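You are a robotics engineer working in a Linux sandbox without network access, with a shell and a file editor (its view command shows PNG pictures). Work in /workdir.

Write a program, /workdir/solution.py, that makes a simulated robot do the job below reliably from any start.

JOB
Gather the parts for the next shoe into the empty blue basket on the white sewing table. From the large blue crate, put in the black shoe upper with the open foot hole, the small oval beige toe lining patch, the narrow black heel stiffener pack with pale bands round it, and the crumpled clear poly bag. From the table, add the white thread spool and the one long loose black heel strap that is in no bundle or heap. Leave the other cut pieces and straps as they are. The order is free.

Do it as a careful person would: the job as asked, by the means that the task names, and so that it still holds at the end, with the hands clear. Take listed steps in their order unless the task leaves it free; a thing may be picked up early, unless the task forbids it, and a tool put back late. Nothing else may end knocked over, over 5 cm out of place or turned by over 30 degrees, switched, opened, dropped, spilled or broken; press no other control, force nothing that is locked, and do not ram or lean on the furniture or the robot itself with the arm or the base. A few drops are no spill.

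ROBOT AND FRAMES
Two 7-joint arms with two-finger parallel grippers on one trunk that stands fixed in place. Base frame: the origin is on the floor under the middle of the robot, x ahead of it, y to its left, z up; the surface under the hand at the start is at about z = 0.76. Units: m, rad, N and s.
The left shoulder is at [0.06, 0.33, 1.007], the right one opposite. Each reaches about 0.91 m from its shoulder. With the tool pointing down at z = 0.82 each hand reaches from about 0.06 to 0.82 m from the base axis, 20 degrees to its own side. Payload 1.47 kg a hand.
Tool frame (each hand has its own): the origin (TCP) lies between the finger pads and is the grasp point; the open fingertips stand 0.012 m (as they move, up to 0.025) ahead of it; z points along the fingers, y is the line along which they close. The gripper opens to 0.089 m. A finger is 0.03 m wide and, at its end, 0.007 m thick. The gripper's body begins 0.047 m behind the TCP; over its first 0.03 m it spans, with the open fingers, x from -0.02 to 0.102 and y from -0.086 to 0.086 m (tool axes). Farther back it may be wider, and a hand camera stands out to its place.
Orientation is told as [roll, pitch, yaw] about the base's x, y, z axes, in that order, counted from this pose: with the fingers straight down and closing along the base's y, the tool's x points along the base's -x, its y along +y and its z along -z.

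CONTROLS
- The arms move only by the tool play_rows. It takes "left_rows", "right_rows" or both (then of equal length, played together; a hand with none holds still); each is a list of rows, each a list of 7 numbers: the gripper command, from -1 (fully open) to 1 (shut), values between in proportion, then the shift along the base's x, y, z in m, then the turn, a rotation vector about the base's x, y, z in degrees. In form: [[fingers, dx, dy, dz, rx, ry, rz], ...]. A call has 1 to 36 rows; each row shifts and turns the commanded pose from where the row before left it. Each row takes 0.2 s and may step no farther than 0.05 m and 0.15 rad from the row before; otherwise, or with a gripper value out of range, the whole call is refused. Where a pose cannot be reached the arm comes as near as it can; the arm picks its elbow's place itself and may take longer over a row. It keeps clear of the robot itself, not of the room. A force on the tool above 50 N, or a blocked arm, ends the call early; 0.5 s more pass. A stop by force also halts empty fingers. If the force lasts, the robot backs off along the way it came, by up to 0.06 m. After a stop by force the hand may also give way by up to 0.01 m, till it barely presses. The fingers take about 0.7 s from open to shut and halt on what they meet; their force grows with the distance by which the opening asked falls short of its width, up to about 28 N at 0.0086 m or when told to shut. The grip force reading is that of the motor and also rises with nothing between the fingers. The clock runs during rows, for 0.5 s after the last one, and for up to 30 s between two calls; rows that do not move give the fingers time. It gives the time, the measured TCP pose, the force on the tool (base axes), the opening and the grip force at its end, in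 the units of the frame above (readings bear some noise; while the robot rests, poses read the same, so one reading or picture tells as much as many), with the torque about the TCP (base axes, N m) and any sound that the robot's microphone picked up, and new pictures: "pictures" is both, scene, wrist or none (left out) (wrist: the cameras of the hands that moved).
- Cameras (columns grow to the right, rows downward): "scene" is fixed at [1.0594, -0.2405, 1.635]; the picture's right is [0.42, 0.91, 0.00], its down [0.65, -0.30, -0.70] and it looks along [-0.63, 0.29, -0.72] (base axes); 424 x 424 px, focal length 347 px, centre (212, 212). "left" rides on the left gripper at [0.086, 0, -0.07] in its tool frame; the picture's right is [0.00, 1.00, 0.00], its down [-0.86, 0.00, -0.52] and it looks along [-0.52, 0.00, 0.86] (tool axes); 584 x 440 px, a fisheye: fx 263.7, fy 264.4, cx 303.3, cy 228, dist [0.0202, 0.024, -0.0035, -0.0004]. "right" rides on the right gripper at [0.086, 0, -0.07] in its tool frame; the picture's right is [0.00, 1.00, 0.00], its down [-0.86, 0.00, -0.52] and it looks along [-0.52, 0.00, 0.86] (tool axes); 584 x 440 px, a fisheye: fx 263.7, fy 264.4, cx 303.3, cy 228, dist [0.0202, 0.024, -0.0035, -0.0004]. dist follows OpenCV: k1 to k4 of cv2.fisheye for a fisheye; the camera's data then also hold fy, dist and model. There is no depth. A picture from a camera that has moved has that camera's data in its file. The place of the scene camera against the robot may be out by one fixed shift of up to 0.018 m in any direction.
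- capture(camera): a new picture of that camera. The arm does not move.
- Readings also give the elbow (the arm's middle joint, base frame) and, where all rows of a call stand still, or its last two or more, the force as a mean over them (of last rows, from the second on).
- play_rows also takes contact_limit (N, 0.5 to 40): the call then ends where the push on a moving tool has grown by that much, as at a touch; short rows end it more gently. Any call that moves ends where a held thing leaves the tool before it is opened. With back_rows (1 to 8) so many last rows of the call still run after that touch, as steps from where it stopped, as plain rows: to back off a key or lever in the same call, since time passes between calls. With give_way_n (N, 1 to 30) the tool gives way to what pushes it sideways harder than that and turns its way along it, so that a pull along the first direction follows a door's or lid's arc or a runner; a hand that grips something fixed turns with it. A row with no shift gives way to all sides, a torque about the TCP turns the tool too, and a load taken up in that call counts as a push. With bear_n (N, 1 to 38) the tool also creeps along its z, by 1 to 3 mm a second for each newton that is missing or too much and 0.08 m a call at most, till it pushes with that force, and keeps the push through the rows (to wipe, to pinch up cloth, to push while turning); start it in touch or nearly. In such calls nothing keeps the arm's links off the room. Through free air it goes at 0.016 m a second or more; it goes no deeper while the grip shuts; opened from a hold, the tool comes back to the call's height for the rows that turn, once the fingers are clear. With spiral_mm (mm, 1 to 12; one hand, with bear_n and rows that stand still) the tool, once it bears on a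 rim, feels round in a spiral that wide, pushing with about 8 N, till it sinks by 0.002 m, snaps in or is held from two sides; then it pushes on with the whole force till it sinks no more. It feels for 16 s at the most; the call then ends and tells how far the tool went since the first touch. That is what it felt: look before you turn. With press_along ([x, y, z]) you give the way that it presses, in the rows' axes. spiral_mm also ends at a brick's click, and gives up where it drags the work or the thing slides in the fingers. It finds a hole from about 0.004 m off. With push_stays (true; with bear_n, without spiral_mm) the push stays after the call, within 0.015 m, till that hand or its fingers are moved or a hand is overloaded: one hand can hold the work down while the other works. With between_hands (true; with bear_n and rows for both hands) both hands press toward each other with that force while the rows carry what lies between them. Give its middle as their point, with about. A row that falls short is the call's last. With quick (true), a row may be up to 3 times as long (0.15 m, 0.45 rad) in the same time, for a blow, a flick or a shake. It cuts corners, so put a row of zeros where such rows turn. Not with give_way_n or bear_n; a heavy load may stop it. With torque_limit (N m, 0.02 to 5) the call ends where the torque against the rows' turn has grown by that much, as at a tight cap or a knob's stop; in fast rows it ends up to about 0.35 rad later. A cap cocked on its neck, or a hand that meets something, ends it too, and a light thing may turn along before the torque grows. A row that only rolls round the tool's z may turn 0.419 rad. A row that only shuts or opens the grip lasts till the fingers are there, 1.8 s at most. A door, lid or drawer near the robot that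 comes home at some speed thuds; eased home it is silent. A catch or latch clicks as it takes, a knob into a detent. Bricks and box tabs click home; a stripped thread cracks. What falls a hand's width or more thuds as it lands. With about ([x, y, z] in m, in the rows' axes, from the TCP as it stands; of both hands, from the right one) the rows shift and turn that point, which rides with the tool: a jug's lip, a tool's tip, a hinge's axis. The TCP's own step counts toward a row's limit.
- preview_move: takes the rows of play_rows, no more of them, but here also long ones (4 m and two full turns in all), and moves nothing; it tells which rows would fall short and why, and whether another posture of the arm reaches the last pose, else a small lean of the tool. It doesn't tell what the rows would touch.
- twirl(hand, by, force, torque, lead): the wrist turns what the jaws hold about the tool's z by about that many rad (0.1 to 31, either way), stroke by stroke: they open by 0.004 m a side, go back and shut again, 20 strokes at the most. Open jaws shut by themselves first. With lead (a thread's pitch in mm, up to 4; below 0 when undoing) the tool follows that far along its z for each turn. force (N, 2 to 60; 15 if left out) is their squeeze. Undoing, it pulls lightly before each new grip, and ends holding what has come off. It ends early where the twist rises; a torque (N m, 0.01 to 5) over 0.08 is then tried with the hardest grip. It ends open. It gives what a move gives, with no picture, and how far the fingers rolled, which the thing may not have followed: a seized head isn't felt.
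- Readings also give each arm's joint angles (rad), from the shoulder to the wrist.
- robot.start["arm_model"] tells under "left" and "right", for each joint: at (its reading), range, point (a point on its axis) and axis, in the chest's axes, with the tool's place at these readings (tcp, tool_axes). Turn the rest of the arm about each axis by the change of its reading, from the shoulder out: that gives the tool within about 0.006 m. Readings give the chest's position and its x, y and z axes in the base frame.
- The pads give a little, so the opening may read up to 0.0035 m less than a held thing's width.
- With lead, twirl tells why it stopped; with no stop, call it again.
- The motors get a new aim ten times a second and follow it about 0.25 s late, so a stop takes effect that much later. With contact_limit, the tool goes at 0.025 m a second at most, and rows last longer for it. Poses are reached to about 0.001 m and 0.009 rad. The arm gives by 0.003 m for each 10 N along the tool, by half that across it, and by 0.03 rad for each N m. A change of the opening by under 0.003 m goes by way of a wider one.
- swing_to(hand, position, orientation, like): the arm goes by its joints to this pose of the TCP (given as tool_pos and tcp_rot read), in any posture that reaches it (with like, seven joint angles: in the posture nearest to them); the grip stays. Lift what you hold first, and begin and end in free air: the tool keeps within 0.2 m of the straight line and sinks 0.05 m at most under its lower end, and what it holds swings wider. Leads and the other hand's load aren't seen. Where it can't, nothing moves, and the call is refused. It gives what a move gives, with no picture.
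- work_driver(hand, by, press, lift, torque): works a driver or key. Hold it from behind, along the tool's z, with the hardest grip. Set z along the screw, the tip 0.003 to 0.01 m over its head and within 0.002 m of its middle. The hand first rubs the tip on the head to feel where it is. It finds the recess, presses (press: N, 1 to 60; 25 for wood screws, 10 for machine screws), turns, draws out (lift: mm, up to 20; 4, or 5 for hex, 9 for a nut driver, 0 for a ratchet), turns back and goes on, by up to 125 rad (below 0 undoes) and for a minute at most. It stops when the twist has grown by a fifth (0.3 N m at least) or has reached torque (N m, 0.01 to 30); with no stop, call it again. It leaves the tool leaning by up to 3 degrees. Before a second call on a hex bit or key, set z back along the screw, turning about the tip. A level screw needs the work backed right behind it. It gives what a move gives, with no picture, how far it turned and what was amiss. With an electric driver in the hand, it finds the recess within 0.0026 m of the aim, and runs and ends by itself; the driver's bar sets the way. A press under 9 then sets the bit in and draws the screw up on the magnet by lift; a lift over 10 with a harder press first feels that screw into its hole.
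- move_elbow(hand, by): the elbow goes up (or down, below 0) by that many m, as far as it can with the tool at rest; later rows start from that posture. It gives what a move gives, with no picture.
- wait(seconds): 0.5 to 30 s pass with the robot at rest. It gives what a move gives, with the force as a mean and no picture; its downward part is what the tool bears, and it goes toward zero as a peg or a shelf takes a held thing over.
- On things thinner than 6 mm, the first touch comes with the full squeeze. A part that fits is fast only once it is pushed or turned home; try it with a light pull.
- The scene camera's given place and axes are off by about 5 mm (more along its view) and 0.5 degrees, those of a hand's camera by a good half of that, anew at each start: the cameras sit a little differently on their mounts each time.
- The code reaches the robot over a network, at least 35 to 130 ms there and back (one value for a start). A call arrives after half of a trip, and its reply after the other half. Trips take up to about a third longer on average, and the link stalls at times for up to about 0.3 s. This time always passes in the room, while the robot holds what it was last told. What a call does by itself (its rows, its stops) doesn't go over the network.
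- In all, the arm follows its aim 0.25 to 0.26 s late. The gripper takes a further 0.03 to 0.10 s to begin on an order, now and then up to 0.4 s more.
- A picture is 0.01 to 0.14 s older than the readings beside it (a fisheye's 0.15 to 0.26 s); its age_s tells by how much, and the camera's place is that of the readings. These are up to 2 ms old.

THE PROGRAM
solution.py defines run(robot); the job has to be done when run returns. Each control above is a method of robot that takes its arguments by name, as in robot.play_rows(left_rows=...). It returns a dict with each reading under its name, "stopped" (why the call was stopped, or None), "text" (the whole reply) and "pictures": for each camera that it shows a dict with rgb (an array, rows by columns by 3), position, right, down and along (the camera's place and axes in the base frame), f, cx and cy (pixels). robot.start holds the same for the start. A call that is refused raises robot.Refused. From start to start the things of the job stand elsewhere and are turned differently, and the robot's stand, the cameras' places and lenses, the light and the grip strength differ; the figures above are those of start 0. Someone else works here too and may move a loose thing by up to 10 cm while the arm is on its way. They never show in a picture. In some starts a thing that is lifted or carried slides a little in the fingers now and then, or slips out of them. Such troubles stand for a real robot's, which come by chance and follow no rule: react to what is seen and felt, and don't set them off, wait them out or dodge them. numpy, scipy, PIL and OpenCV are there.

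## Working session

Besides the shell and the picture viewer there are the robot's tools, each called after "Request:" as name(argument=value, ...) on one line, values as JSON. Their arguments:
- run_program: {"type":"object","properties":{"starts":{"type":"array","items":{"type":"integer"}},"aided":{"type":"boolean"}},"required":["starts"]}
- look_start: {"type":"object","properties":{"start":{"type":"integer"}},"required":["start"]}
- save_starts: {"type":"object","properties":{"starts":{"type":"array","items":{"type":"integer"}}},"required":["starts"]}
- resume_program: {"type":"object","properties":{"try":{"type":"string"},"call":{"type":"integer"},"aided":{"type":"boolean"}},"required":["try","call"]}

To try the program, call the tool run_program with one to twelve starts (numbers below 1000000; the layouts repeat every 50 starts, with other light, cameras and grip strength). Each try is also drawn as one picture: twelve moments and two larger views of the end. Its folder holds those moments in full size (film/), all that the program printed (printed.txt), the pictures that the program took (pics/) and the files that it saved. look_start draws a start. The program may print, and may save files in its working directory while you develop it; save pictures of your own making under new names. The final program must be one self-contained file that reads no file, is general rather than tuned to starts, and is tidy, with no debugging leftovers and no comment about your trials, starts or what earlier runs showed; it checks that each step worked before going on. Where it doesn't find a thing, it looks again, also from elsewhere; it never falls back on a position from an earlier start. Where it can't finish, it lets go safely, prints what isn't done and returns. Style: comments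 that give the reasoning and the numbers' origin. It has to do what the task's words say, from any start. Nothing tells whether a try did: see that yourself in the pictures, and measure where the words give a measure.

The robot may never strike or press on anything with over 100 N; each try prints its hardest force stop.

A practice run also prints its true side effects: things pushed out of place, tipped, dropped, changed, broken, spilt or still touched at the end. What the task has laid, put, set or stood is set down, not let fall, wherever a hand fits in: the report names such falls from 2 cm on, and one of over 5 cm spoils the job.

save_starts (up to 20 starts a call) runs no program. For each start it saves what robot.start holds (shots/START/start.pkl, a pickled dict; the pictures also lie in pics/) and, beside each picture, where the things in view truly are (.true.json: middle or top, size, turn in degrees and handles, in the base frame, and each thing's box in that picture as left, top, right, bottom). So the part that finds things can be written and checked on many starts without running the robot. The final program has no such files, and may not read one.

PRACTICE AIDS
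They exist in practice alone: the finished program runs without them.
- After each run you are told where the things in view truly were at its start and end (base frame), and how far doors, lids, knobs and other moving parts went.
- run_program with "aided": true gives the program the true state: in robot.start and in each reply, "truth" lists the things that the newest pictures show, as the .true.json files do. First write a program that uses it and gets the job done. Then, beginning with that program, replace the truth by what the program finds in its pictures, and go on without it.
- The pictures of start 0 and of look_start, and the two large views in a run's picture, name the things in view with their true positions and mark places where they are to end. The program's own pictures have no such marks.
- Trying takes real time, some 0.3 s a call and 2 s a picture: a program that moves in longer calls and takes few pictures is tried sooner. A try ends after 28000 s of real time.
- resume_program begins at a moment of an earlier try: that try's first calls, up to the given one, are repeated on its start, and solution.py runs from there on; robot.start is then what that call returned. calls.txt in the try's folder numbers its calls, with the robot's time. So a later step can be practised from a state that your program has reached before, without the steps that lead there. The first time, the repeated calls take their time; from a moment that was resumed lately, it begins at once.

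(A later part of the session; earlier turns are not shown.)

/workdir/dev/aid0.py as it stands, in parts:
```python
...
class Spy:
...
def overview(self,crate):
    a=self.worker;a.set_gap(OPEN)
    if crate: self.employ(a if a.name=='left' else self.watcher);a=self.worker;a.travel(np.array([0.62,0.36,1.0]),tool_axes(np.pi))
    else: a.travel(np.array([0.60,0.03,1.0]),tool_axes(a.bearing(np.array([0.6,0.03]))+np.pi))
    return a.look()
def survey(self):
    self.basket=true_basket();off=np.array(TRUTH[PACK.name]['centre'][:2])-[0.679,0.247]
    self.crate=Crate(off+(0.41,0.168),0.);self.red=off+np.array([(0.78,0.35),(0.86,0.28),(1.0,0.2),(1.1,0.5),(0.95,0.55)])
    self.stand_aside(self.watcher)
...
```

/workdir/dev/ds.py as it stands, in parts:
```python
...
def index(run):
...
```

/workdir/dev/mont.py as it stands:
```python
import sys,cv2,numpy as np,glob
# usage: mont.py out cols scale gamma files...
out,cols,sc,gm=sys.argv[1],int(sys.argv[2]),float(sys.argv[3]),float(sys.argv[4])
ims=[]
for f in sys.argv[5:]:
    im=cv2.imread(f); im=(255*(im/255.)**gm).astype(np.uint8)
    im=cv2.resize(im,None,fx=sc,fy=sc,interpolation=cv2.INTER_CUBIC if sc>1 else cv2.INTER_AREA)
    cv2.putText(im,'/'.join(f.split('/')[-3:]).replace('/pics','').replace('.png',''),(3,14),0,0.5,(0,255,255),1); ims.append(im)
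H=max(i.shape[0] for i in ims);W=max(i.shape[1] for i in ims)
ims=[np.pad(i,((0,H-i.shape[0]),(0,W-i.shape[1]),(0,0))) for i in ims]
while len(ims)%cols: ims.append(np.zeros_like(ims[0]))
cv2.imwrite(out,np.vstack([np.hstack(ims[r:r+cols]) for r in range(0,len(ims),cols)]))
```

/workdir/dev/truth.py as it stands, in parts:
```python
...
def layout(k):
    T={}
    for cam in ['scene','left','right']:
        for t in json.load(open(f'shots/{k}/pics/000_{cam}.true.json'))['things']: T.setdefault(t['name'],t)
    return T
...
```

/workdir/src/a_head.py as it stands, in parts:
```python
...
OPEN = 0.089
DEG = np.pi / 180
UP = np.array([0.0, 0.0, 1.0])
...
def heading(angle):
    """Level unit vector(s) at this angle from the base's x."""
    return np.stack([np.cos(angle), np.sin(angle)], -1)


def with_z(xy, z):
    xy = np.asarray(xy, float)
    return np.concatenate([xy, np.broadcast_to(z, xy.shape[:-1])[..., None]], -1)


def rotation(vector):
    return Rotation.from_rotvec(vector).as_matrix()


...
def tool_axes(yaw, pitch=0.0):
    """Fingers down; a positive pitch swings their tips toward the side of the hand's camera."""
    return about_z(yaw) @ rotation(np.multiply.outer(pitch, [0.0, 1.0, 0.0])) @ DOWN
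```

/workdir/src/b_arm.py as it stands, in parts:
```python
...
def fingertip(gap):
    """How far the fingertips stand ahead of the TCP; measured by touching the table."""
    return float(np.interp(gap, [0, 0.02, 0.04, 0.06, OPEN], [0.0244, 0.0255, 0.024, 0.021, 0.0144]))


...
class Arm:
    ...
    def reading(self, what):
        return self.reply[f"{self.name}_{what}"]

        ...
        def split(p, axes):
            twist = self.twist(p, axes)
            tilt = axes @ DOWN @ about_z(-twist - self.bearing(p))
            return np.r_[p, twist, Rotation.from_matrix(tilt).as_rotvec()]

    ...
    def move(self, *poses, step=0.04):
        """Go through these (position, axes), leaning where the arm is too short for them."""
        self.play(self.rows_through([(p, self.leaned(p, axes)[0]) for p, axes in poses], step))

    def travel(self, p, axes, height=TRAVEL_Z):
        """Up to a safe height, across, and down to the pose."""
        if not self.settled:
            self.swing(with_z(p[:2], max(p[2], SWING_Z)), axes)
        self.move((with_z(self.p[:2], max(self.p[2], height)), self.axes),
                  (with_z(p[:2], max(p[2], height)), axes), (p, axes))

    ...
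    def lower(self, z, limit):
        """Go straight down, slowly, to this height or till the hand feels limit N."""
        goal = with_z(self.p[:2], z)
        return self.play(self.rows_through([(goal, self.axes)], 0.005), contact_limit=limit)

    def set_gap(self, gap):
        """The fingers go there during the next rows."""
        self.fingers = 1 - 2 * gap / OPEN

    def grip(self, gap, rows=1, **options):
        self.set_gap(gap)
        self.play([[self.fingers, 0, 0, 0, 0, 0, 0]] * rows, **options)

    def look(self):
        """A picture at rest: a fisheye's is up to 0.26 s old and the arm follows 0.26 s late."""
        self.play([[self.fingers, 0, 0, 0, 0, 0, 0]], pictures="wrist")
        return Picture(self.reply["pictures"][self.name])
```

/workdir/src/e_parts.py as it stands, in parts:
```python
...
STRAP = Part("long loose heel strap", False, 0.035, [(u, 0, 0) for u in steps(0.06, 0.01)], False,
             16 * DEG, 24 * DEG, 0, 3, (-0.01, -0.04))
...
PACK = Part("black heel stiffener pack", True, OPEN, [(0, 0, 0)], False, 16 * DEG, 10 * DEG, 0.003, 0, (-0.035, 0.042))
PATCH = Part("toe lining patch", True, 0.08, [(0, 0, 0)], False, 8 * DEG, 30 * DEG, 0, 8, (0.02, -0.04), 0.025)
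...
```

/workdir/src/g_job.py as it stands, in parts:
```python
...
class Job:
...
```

```bash
cd /workdir && cat > dev/exp1.py <<'EOF'

def true_axis(name):
    t=TRUTH[name];P=np.array(t['corners']);c=np.array(t['centre'])
    (cx,cy),(a,b),ang=cv2.minAreaRect((P[:,:2]*1000).astype(np.float32))
    if a<b: ang+=90
    ang=((ang+90)%180-90)*DEG
    return np.array([cx,cy])/1000,ang,P[:,2].min(),t['top_z']
def pinch(a,tag,xy,yaw,gap,base,press,roll=0.):
    a.set_gap(OPEN);ax=tool_axes(yaw)@rotation([roll,0,0])
    a.travel(with_z(xy,base+0.1),ax,base+0.1);a.set_gap(gap)
    a.move((with_z(xy,base+fingertip(gap)+0.008),ax),step=0.025);a.grip(gap,rows=2)
    T0=np.array(a.reading('torque'))
    a.lower(base+fingertip(gap)-0.012,3)
    a.grip(gap,rows=4,bear_n=press);T=np.array(a.reading('torque'))-T0;F=a.reading('force')
    z=a.p[2]
    a.grip(0,rows=6,bear_n=press);g1=a.reading('finger_gap');z2=a.p[2]
    try: a.move((a.p+0.05*UP,a.axes),step=0.015)
    except Setback as e: pass
    g2=a.reading('finger_gap');a.look()
    t=TRUTH[tag[0]]
    print(tag[1:],'z %.4f Fz %.1f Tx %.2f'%(z,F[2],T@a.axes[:,0]),'gap',g1,g2,'top-tip %.3f'%(t['top_z']-(a.p[2]-0.0244)),'low %.3f'%(np.array(t['corners'])[:,2].min()-(a.p[2]-0.0244)))
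    a.move((with_z(a.p[:2],z2+0.003),a.axes),step=0.015);a.grip(0.07,rows=4);a.set_gap(OPEN)
    a.move((with_z(a.p[:2],base+0.12),a.axes),step=0.03);a.look()
def run(robot):
    j=Job(Spy(robot));j.survey();a=j.worker
    overview(j,True)
    V=[(0.07,8,0.017),(0.07,5,0.025),(0.06,8,0.03),(0.08,8,0.017)]
    k=int(abs(robot.start['left_tool_pos'][0])*1e4)%4
    for i in range(4):
        gap,press,roll=V[(i+k)%4]
        c,ang,lo,top=true_axis(PATCH.name)
        if lo<0.71 or top>0.73: print('patch off',c,lo,top);break
        far=1 if c[0]<TRUTH[PACK.name]['centre'][0] else -1
        xy=c+far*heading(ang)*(0.0565+0.006-gap/2)
        yaw=ang+np.pi/2+np.pi
        ax=tool_axes(yaw);s=np.sign(ax[:2,1]@(far*heading(ang)))
        print('patch at',c.round(3),round(ang/DEG))
        pinch(a,(PATCH.name,'B',gap,press,roll),xy,yaw,gap,0.719,press,roll*s)
    overview(j,False)
    for gap,press in [(0.06,4),(0.05,8),(0.07,3),(0.06,6)]:
        c,ang,lo,top=true_axis(STRAP.name)
        print('strap at',c.round(3),round(ang/DEG),top)
        pinch(a,(STRAP.name,'along',gap,press),c,ang+np.pi/2,gap,0.76,press)
    a.move((with_z(a.p[:2],1.0),a.axes))
EOF
cat src/a_head.py src/b_arm.py src/c_room.py src/e_parts.py src/f_plan.py src/g_job.py dev/aid0.py dev/exp1.py > solution.py
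python3 - <<'EOF'
import sys;sys.path.insert(0,'dev')
import numpy as np
from truth import layout
for k in range(35):
    L=layout(k);b=L['blue basket'];s=L['white thread spool'];st=L['long loose heel strap']
    print(k,b['centre'][:2],b['yaw'],s['centre'][:2],st['centre'][:2],end=' | ' if k%2==0 else '\n')
EOF
```

```text
0 [0.405, -0.254] -9.0 [0.516, 0.049] [0.616, -0.004] | 1 [0.382, -0.308] 88.0 [0.643, 0.0] [0.666, -0.054]
2 [0.359, -0.079] 7.0 [0.698, -0.021] [0.616, -0.054] | 3 [0.464, -0.059] -3.0 [0.766, -0.023] [0.666, -0.054]
4 [0.43, -0.05] -90.0 [0.627, 0.116] [0.666, 0.046] | 5 [0.431, -0.204] 2.0 [0.635, -0.019] [0.666, -0.054]
6 [0.363, -0.028] 80.0 [0.588, -0.035] [0.616, -0.004] | 7 [0.41, -0.238] -111.0 [0.548, 0.078] [0.616, 0.046]
8 [0.363, 0.086] -12.0 [0.693, 0.126] [0.616, 0.096] | 9 [0.404, -0.321] 177.0 [0.576, -0.098] [0.616, -0.054]
10 [0.457, -0.132] 91.0 [0.702, 0.1] [0.616, 0.046] | 11 [0.375, -0.235] -87.0 [0.581, -0.111] [0.616, -0.054]
12 [0.359, -0.067] -103.0 [0.724, 0.093] [0.616, 0.046] | 13 [0.374, -0.238] 177.0 [0.572, 0.043] [0.616, 0.046]
14 [0.416, -0.1] -104.0 [0.708, 0.14] [0.616, 0.096] | 15 [0.382, -0.377] 74.0 [0.579, -0.052] [0.616, -0.054]
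16 [0.331, -0.112] 80.0 [0.571, -0.013] [0.615, -0.003] | 17 [0.363, -0.247] -15.0 [0.581, 0.034] [0.616, -0.004]
18 [0.363, -0.358] 74.0 [0.58, 0.032] [0.616, -0.054] | 19 [0.338, -0.067] -86.0 [0.592, -0.015] [0.616, -0.054]
20 [0.347, -0.023] 92.0 [0.563, 0.039] [0.616, 0.046] | 21 [0.436, -0.234] -73.0 [0.776, 0.139] [0.666, 0.046]
22 [0.401, 0.002] -2.0 [0.628, 0.03] [0.666, 0.049] | 23 [0.328, -0.139] -97.0 [0.576, 0.007] [0.615, -0.005]
24 [0.39, -0.155] -168.0 [0.536, 0.129] [0.616, 0.046] | 25 [0.37, -0.32] 151.0 [0.575, 0.065] [0.616, -0.004]
26 [0.353, -0.16] 177.0 [0.594, 0.039] [0.616, -0.004] | 27 [0.349, -0.159] -92.0 [0.705, -0.006] [0.616, -0.054]
28 [0.359, -0.213] -176.0 [0.588, -0.038] [0.616, -0.004] | 29 [0.421, -0.175] 180.0 [0.576, 0.107] [0.616, 0.096]
30 [0.335, -0.115] -76.0 [0.592, 0.063] [0.616, -0.004] | 31 [0.37, -0.276] -6.0 [0.713, 0.02] [0.616, -0.054]
32 [0.369, -0.148] 53.0 [0.711, 0.111] [0.616, 0.046] | 33 [0.367, -0.269] 123.0 [0.563, 0.044] [0.616, -0.004]
34 [0.333, -0.232] -97.0 [0.586, -0.057] [0.616, -0.004] | 
```

Request:
run_program(starts=[7,18,21,25], aided=true)

```text
start 7: the program ran to its end; ended at 101 s after 66 calls; force stops 0; side effects: none; picture: runs/012_start7/film.png
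truly, at the start (base frame, m): shoe upper middle [0.536, 0.504, 0.674]; blue basket middle [0.41, -0.238, 0.813], turned -111.0 degrees; toe lining patch middle [0.648, 0.294, 0.719]; black heel stiffener pack middle [0.679, 0.297, 0.689], turned -90.0 degrees; empty poly bag middle [0.78, 0.38, 0.676]; white thread spool middle [0.548, 0.078, 0.786], turned -113.0 degrees; long loose heel strap middle [0.616, 0.046, 0.761]; eye guard middle [0.674, -0.312, 0.988], turned to 0.0 degrees (shut 0.0, open 80.0); pre-tension knob middle [0.654, -0.377, 1.115], turned to 0.0 degrees (shut -60.0, open 60.0); thread tension knob middle [0.651, -0.378, 1.062], turned to 0.0 degrees (shut -60.0, open 60.0); needle bar middle [0.722, -0.312, 1.016], slid to 0.0 (shut 0.0, open 0.032); presser bar middle [0.738, -0.304, 0.994], slid to -0.0 (shut 0.0, open 0.013); presser lifter middle [0.633, -0.408, 1.034], turned to -0.0 degrees (shut 0.0, open 60.0); presser roller middle [0.722, -0.306, 0.944], turned to 0.0 degrees (shut 0.0, open 360.0); bobbin slide plate middle [0.722, -0.35, 0.928], slid to 0.0 (shut 0.0, open 0.031); banded heel strap middle [0.72, -0.093, 0.773]
truly, at the end (base frame, m): shoe upper middle [0.536, 0.503, 0.674]; blue basket middle [0.41, -0.238, 0.813], turned -111.0 degrees; toe lining patch middle [0.649, 0.295, 0.723]; black heel stiffener pack middle [0.679, 0.297, 0.689], turned -90.0 degrees; empty poly bag middle [0.78, 0.38, 0.676]; white thread spool middle [0.548, 0.078, 0.786], turned -113.0 degrees; long loose heel strap middle [0.627, 0.041, 0.765]; strap snippet middle [0.656, -0.014, 0.761]; pink-lined heel strap middle [0.735, -0.003, 0.776]; pink-lined heel strap middle [0.732, -0.001, 0.773]; pink-lined heel strap middle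 [0.732, -0.019, 0.778]; strap snippet middle [0.702, 0.004, 0.761]; pink-lined heel strap middle [0.732, -0.004, 0.77]; pink-lined heel strap middle [0.735, -0.016, 0.773]; banded heel strap middle [0.733, -0.001, 0.767]; banded heel strap middle [0.743, -0.015, 0.776]
truly, parts that move: eye guard turns from 0 (shut) to 80 (open) degrees: 0 at the start, 0 to 0 on the way, 0 at the end; pre-tension knob turns from -60 (shut) to 60 (open) degrees: 0 at the start, 0 to 0 on the way, 0 at the end; thread tension knob turns from -60 (shut) to 60 (open) degrees: 0 at the start, 0 to 0 on the way, 0 at the end; needle bar slides from 0 (shut) to 32 (open) mm: 0 at the start, 0 to 0 on the way, 0 at the end; presser bar slides from 0 (shut) to 13 (open) mm: -0 at the start, -0 to -0 on the way, -0 at the end; presser lifter turns from 0 (shut) to 60 (open) degrees: -0 at the start, -0 to -0 on the way, -0 at the end; presser roller turns from 0 (shut) to 360 (open) degrees: 0 at the start, 0 to 0 on the way, 0 at the end; bobbin slide plate slides from 0 (shut) to 31 (open) mm: 0 at the start, 0 to 0 on the way, 0 at the end
patch at [0.649 0.294] 1
('B', 0.08, 8, 0.017) z 0.7345 Fz 6.6 Tx 0.11 gap 0.0139 0.0139 top-tip 0.013 low -0.046
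patch off [0.64930115 0.2960079 ] 0.719 0.731
strap at [0.617 0.045] 7 0.761
('along', 0.06, 4) z 0.7832 Fz 3.9 Tx -0.15 gap 0.0067 0.0061 top-tip 0.010 low -0.052
strap at [0.618 0.043] 7 0.771
('along', 0.05, 8) z 0.7850 Fz 9.4 Tx -0.04 gap 0.0072 0.0066 top-tip 0.008 low -0.052
strap at [0.619 0.045] 6 0.769
('along', 0.07, 3) z 0.7809 Fz 2.0 Tx -0.01 gap 0.0055 0.0052 top-tip 0.023 low -0.046
strap at [0.622 0.043] 7 0.778
('along', 0.06, 6) z 0.7833 Fz 5.7 Tx -0.05 gap 0.0041 0.0041 top-tip 0.023 low -0.053

start 18: the program ran to its end; ended at 137 s after 90 calls; force stops 0; side effects: none; picture: runs/012_start18/film.png
truly, at the start (base frame, m): shoe upper middle [0.536, 0.403, 0.674]; blue basket middle [0.363, -0.358, 0.813], turned 74.0 degrees; toe lining patch middle [0.648, 0.194, 0.719]; black heel stiffener pack middle [0.679, 0.197, 0.689], turned -90.0 degrees; empty poly bag middle [0.78, 0.28, 0.676]; white thread spool middle [0.58, 0.032, 0.786], turned -57.0 degrees; long loose heel strap middle [0.616, -0.054, 0.761]
truly, at the end (base frame, m): shoe upper middle [0.536, 0.403, 0.674]; blue basket middle [0.363, -0.358, 0.813], turned 74.0 degrees; toe lining patch middle [0.66, 0.194, 0.723]; black heel stiffener pack middle [0.679, 0.197, 0.689], turned -90.0 degrees; empty poly bag middle [0.78, 0.28, 0.676]; white thread spool middle [0.58, 0.032, 0.786], turned -57.0 degrees; long loose heel strap middle [0.624, -0.053, 0.765]; strap snippet middle [0.656, -0.114, 0.761]; strap snippet middle [0.679, -0.089, 0.761]; pink-lined heel strap middle [0.735, -0.103, 0.776]; pink-lined heel strap middle [0.732, -0.101, 0.773]; pink-lined heel strap middle [0.732, -0.119, 0.778]; pink-lined heel strap middle [0.732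, -0.105, 0.77]; pink-lined heel strap middle [0.735, -0.116, 0.773]; banded heel strap middle [0.733, -0.101, 0.767]; banded heel strap middle [0.743, -0.115, 0.776]
truly, parts that move: stitch length dial turns from -60 (shut) to 60 (open) degrees: 0 at the start, 0 to 0 on the way, 0 at the end; green sew key slides from 0 (shut) to 2 (open) mm: -0 at the start, -0 to -0 on the way, -0 at the end; counter reset key slides from 0 (shut) to 2 (open) mm: -0 at the start, -0 to -0 on the way, -0 at the end; yellow lamp key slides from 0 (shut) to 2 (open) mm: -0 at the start, -0 to -0 on the way, -0 at the end; speed dial turns from -60 (shut) to 60 (open) degrees: -60 at the start, -60 to -60 on the way, -60 at the end; presser lifter turns from 0 (shut) to 60 (open) degrees: -0 at the start, -0 to -0 on the way, -0 at the end; pre-tension knob turns from -60 (shut) to 60 (open) degrees: 0 at the start, 0 to 0 on the way, 0 at the end; power switch slides from 0 (shut) to 16 (open) mm: 16 at the start, 16 to 16 on the way, 16 at the end
patch at [0.649 0.194] 1
('B', 0.07, 8, 0.017) z 0.7379 Fz 7.4 Tx 0.16 gap 0.0139 0.0139 top-tip 0.014 low -0.045
patch at [0.652 0.195] -3
('B', 0.07, 5, 0.025) z 0.7380 Fz 4.1 Tx -0.17 gap 0.0139 0.0139 top-tip 0.018 low -0.044
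patch at [0.653 0.196] -6
('B', 0.06, 8, 0.03) z 0.7401 Fz 7.7 Tx 0.10 gap 0.0131 0.0131 top-tip 0.014 low -0.045
patch off [0.6600296  0.19505469] 0.719 0.733
strap at [ 0.617 -0.055] 7 0.761
('along', 0.06, 4) z 0.7834 Fz 3.5 Tx -0.03 gap 0.0071 0.0064 top-tip 0.010 low -0.052
strap at [ 0.616 -0.058] 7 0.772
('along', 0.05, 8) z 0.7849 Fz 7.3 Tx -0.11 gap 0.0079 0.0076 top-tip 0.007 low -0.052
strap at [ 0.618 -0.057] 6 0.769
('along', 0.07, 3) z 0.7809 Fz 3.4 Tx -0.01 gap 0.0071 0.0071 top-tip 0.025 low -0.048
strap at [ 0.619 -0.057] 7 0.778
('along', 0.06, 6) z 0.7831 Fz 4.9 Tx -0.00 gap 0.0034 0.0034 top-tip 0.025 low -0.047

start 21: the program ran to its end; ended at 124 s after 78 calls; force stops 0; side effects: none; picture: runs/012_start21/film.png
truly, at the start (base frame, m): shoe upper middle [0.586, 0.503, 0.674]; blue basket middle [0.436, -0.234, 0.813], turned -73.0 degrees; toe lining patch middle [0.698, 0.294, 0.719]; black heel stiffener pack middle [0.729, 0.297, 0.689], turned -90.0 degrees; empty poly bag middle [0.83, 0.38, 0.676]; white thread spool middle [0.776, 0.139, 0.786], turned 136.0 degrees; long loose heel strap middle [0.666, 0.046, 0.761]; eye guard middle [0.723, -0.313, 0.988], turned to 0.0 degrees (shut 0.0, open 80.0); pre-tension knob middle [0.704, -0.377, 1.115], turned to 0.0 degrees (shut -60.0, open 60.0); thread tension knob middle [0.701, -0.378, 1.062], turned to 0.0 degrees (shut -60.0, open 60.0); needle bar middle [0.772, -0.312, 1.016], slid to 0.0 (shut 0.0, open 0.032); presser lifter middle [0.683, -0.408, 1.034], turned to -0.0 degrees (shut 0.0, open 60.0); presser bar middle [0.788, -0.304, 0.994], slid to -0.0 (shut 0.0, open 0.013); presser roller middle [0.772, -0.306, 0.944], turned to 0.0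 degrees (shut 0.0, open 360.0)
truly, at the end (base frame, m): shoe upper middle [0.586, 0.503, 0.674]; blue basket middle [0.436, -0.234, 0.813], turned -73.0 degrees; toe lining patch middle [0.701, 0.293, 0.722]; black heel stiffener pack middle [0.729, 0.297, 0.689], turned -90.0 degrees; empty poly bag middle [0.83, 0.38, 0.676]; white thread spool middle [0.776, 0.139, 0.786], turned 136.0 degrees; long loose heel strap middle [0.646, 0.051, 0.765]; strap snippet middle [0.706, -0.014, 0.761]; strap snippet middle [0.729, 0.011, 0.761]; pink-lined heel strap middle [0.785, -0.003, 0.776]; pink-lined heel strap middle [0.782, -0.001, 0.773]; pink-lined heel strap middle [0.782, -0.019, 0.778]; pink-lined heel strap middle [0.782, -0.005, 0.77]; pink-lined heel strap middle [0.785, -0.016, 0.773]; banded heel strap middle [0.783, -0.001, 0.767]; banded heel strap middle [0.793, -0.015, 0.776]
truly, parts that move: eye guard turns from 0 (shut) to 80 (open) degrees: 0 at the start, 0 to 0 on the way, 0 at the end; pre-tension knob turns from -60 (shut) to 60 (open) degrees: 0 at the start, 0 to 0 on the way, 0 at the end; thread tension knob turns from -60 (shut) to 60 (open) degrees: 0 at the start, 0 to 0 on the way, 0 at the end; needle bar slides from 0 (shut) to 32 (open) mm: 0 at the start, 0 to 0 on the way, 0 at the end; presser lifter turns from 0 (shut) to 60 (open) degrees: -0 at the start, -0 to -0 on the way, -0 at the end; presser bar slides from 0 (shut) to 13 (open) mm: -0 at the start, -0 to -0 on the way, -0 at the end; presser roller turns from 0 (shut) to 360 (open) degrees: 0 at the start, 0 to 0 on the way, 0 at the end; stitch length dial turns from -60 (shut) to 60 (open) degrees: 0 at the start, 0 to 0 on the way, 0 at the end
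patch at [0.699 0.294] 1
('B', 0.07, 8, 0.017) z 0.7381 Fz 7.6 Tx 0.19 gap 0.0141 0.0141 top-tip 0.013 low -0.046
patch at [0.703 0.293] -2
('B', 0.07, 5, 0.025) z 0.7376 Fz 4.1 Tx -0.11 gap 0.014 0.014 top-tip 0.016 low -0.044
patch off [0.70178979 0.29284735] 0.719 0.731
strap at [0.667 0.045] 7 0.761
('along', 0.06, 4) z 0.7836 Fz 4.9 Tx -0.11 gap 0.0063 0.0031 top-tip 0.011 low -0.052
strap at [0.659 0.037] 6 0.774
('along', 0.05, 8) z 0.7849 Fz 8.1 Tx -0.14 gap 0.0033 0.0033 top-tip 0.004 low -0.052
strap at [0.654 0.042] 2 0.774
('along', 0.07, 3) z 0.7808 Fz 3.5 Tx -0.05 gap 0.0041 0.0041 top-tip 0.025 low -0.045
strap at [0.654 0.039] 6 0.784
('along', 0.06, 6) z 0.7831 Fz 6.8 Tx -0.18 gap 0.0032 0.0032 top-tip 0.023 low -0.042

start 25: the program ran to its end; ended at 109 s after 66 calls; force stops 0; side effects: none; picture: runs/012_start25/film.png
truly, at the start (base frame, m): shoe upper middle [0.536, 0.453, 0.674]; blue basket middle [0.37, -0.32, 0.813], turned 151.0 degrees; toe lining patch middle [0.648, 0.244, 0.719]; black heel stiffener pack middle [0.679, 0.247, 0.689], turned -90.0 degrees; empty poly bag middle [0.78, 0.33, 0.676]; white thread spool middle [0.575, 0.065, 0.786], turned -79.0 degrees; long loose heel strap middle [0.616, -0.004, 0.761]; eye guard middle [0.673, -0.363, 0.988], turned to 0.0 degrees (shut 0.0, open 80.0); thread tension knob middle [0.651, -0.428, 1.062], turned to 0.0 degrees (shut -60.0, open 60.0)
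truly, at the end (base frame, m): shoe upper middle [0.536, 0.453, 0.674]; blue basket middle [0.37, -0.32, 0.813], turned 151.0 degrees; toe lining patch middle [0.648, 0.247, 0.722]; black heel stiffener pack middle [0.679, 0.247, 0.689], turned -90.0 degrees; empty poly bag middle [0.78, 0.33, 0.676]; white thread spool middle [0.575, 0.065, 0.786], turned -79.0 degrees; long loose heel strap middle [0.612, 0.001, 0.765]; strap snippet middle [0.656, -0.064, 0.761]; strap snippet middle [0.679, -0.039, 0.761]; pink-lined heel strap middle [0.735, -0.053, 0.776]; pink-lined heel strap middle [0.732, -0.051, 0.773]; pink-lined heel strap middle [0.732, -0.069, 0.778]; pink-lined heel strap middle [0.732, -0.055, 0.77]; pink-lined heel strap middle [0.735, -0.066, 0.773]; banded heel strap middle [0.733, -0.051, 0.767]; banded heel strap middle [0.743, -0.065, 0.776]
truly, parts that move: eye guard turns from 0 (shut) to 80 (open) degrees: 0 at the start, 0 to 0 on the way, 0 at the end; thread tension knob turns from -60 (shut) to 60 (open) degrees: 0 at the start, 0 to 0 on the way, 0 at the end; stitch length dial turns from -60 (shut) to 60 (open) degrees: 0 at the start, 0 to 0 on the way, 0 at the end; green sew key slides from 0 (shut) to 2 (open) mm: -0 at the start, -0 to -0 on the way, -0 at the end; counter reset key slides from 0 (shut) to 2 (open) mm: -0 at the start, -0 to -0 on the way, -0 at the end; yellow lamp key slides from 0 (shut) to 2 (open) mm: -0 at the start, -0 to -0 on the way, -0 at the end; speed dial turns from -60 (shut) to 60 (open) degrees: -60 at the start, -60 to -60 on the way, -60 at the end; power switch slides from 0 (shut) to 16 (open) mm: 16 at the start, 16 to 16 on the way, 16 at the end
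patch at [0.649 0.244] 1
('B', 0.06, 8, 0.03) z 0.7400 Fz 8.6 Tx 0.17 gap 0.0024 0.0024 top-tip 0.010 low -0.048
patch off [0.6488869  0.24755508] 0.719 0.732
strap at [ 0.617 -0.005] 7 0.761
('along', 0.06, 4) z 0.7832 Fz 3.9 Tx -0.05 gap 0.0085 0.0078 top-tip 0.011 low -0.052
strap at [ 0.614 -0.007] 7 0.772
('along', 0.05, 8) z 0.7849 Fz 6.8 Tx -0.05 gap 0.0087 0.0087 top-tip 0.006 low -0.052
strap at [ 0.616 -0.008] 5 0.772
('along', 0.07, 3) z 0.7809 Fz 3.1 Tx 0.00 gap 0.0044 0.0041 top-tip 0.025 low -0.046
strap at [ 0.615 -0.008] 7 0.783
('along', 0.06, 6) z 0.7830 Fz 5.4 Tx -0.09 gap 0.0043 0.0043 top-tip 0.023 low -0.044
```

```bash
cd /workdir && cat dev/cam.py dev/ds.py dev/truth.py; python3 - <<'EOF'
import sys;sys.path.insert(0,'dev')
from ds import index
for p,l,t in index('runs/011_start21'): print(p.split('/')[-1],l,end='; ')
EOF
python3 dev/mont.py viz/m.png 4 0.8 0.8 runs/007_start{52,53,104,155}/pics/000_{left,right}.png runs/007_start{60,113,65,71}/pics/000_scene.png
```

```text
import numpy as np,cv2,json
def load(path):
    path=path.replace('.png','')
    c=json.load(open(path+'.json'))
    for k in ['position','right','down','along']: c[k]=np.array(c[k],float)
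    c['rgb']=cv2.imread(path+'.png')[:,:,::-1].copy()
    return c
def project(c,P):
    d=np.asarray(P,float)-c['position']
    x,y,z=d@c['right'],d@c['down'],d@c['along']
    if 'dist' in c:
        r=np.hypot(x,y)+1e-12;t=np.arctan2(r,z);k=c['dist']
        td=t*(1+k[0]*t**2+k[1]*t**4+k[2]*t**6+k[3]*t**8)
        return np.stack([c['cx']+c['f']*td*x/r,c['cy']+c['fy']*td*y/r],-1)
    return np.stack([c['cx']+c['f']*x/z,c['cy']+c['f']*y/z],-1)
def ray(c,uv):
    uv=np.asarray(uv,float)
    a=(uv[...,0]-c['cx'])/c['f'];b=(uv[...,1]-c['cy'])/c.get('fy',c['f'])
    if 'dist' in c:
        td=np.hypot(a,b)+1e-12;t=td.copy();k=c['dist']
        for _ in range(12): t=td/(1+k[0]*t**2+k[1]*t**4+k[2]*t**6+k[3]*t**8)
        s=np.sin(t)/td; a,b,z=a*s,b*s,np.cos(t)
    else: z=np.ones_like(a)
    d=a[...,None]*c['right']+b[...,None]*c['down']+z[...,None]*c['along']
    return d/np.linalg.norm(d,axis=-1,keepdims=True)
def onplane(c,uv,z):
    d=ray(c,uv); return c['position']+d*((z-c['position'][2])/d[...,2])[...,None]
def tri(obs):
    A=np.zeros((3,3));b=np.zeros(3)
    for c,uv in obs:
        d=ray(c,uv);M=np.eye(3)-np.outer(d,d);A+=M;b+=M@c['position']
    P=np.linalg.solve(A,b)
    return P,[float(np.linalg.norm(project(c,P)-uv).round(1)) for c,uv in obs]
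def ortho(c,z,x0,x1,y0,y1,res=0.001):
    X,Y=np.meshgrid(np.arange(x0,x1,res),np.arange(y0,y1,res),indexing='ij')
    uv=project(c,np.stack([X,Y,np.full_like(X,z)],-1)).astype(np.float32)
    return cv2.remap(c['rgb'],uv[...,0],uv[...,1],cv2.INTER_CUBIC)
def grid(im,x0,y0,res,step=0.05):
    im=im.copy()
    for x in np.arange(np.ceil(x0/step)*step,x0+im.shape[0]*res,step):
        r=int(round((x-x0)/res)); im[r:r+1,::4]=(0,255,0); cv2.putText(im,'%.2f'%x,(0,r-2),0,0.4,(255,255,0))
    for y in np.arange(np.ceil(y0/step)*step,y0+im.shape[1]*res,step):
        r=int(round((y-y0)/res)); im[::4,r:r+1]=(0,255,0); cv2.putText(im,'%.2f'%y,(r+2,10),0,0.4,(255,255,0))
    return im
def gam(im,g=0.7): return (255*(im/255.)**g).astype(np.uint8)
def save(f,im): cv2.imwrite(f,np.ascontiguousarray(im[:,:,::-1]))
import json,glob,numpy as np,sys
sys.path.insert(0,'dev');from cam import *
def index(run):
    "list of (png, label, truth dict)"
    rec=[json.loads(l) for l in open(run+'/truth.jsonl')];out=[]
    pics=sorted(glob.glob(run+'/pics/*.png'),key=lambda f:(int(f.split('/')[-1].split('_')[0]),f));used=set()
    for f in pics:
        pos=np.array(json.load(open(f[:-4]+'.json'))['position']);cam=f.split('_')[-1][:-4]
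        for i,r in enumerate(rec):
            if i not in used and r['cam']==cam[:len(r['cam'])] and np.abs(np.array(r['position'])-pos).max()<3e-4:
                used.add(i);out.append((f,r['label'],{t['name']:t for t in r['truth'] or []}));break
    return out
if __name__=='__main__':
    for f,l,t in index(sys.argv[1]): print(f.split('/')[-1],l)
import json,glob,numpy as np
def layout(k):
    T={}
    for cam in ['scene','left','right']:
        for t in json.load(open(f'shots/{k}/pics/000_{cam}.true.json'))['things']: T.setdefault(t['name'],t)
    return T
if __name__=='__main__':
  for k in range(35):
    T=layout(k);b=T['blue basket'];c=np.array(b['centre'][:2]);s=np.array(T['white thread spool']['centre'][:2]) if 'white thread spool' in T else np.zeros(2)
    L=np.array([0.06,0.33]);R=np.array([0.06,-0.33]);o=np.array(T['black heel stiffener pack']['centre'][:2])-[0.679,0.247]
    az=np.degrees(np.arctan2(*(c-L)[::-1]))
    print(k,'off',o.round(2),'basket',c,b['yaw'],'dL %.2f rel %3.0f'%(np.linalg.norm(c-L),(b['yaw']-az+90)%180-90),'spool',s,'dL %.2f dR %.2f'%(np.linalg.norm(s-L),np.linalg.norm(s-R)))
000_left.png start; 000_right.png start; 000_scene.png start; 004_left.png search white thread spool; 007_left.png close white thread spool; 015_right.png watch; 016_left.png watch; 024_left.png check white thread spool; 026_left.png search long loose heel strap; 029_left.png close long loose heel strap; 037_right.png watch; 038_left.png watch; 047_left.png check long loose heel strap; 050_left.png search shoe upper; 052_left.png close shoe upper; 061_right.png watch; 062_left.png watch; 071_left.png check shoe upper; 074_left.png close black heel stiffener pack; 086_right.png watch; 087_left.png watch; 095_left.png check black heel stiffener pack; 097_left.png check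 toe lining patch; 099_left.png search toe lining patch; 103_left.png check toe lining patch; 106_left.png search toe lining patch; 109_left.png check toe lining patch; 112_left.png search toe lining patch; 115_left.png check toe lining patch; 118_left.png search toe lining patch; 121_left.png check toe lining patch; 125_left.png close empty poly bag; 134_right.png watch; 135_left.png watch; 143_left.png check empty poly bag; 
```

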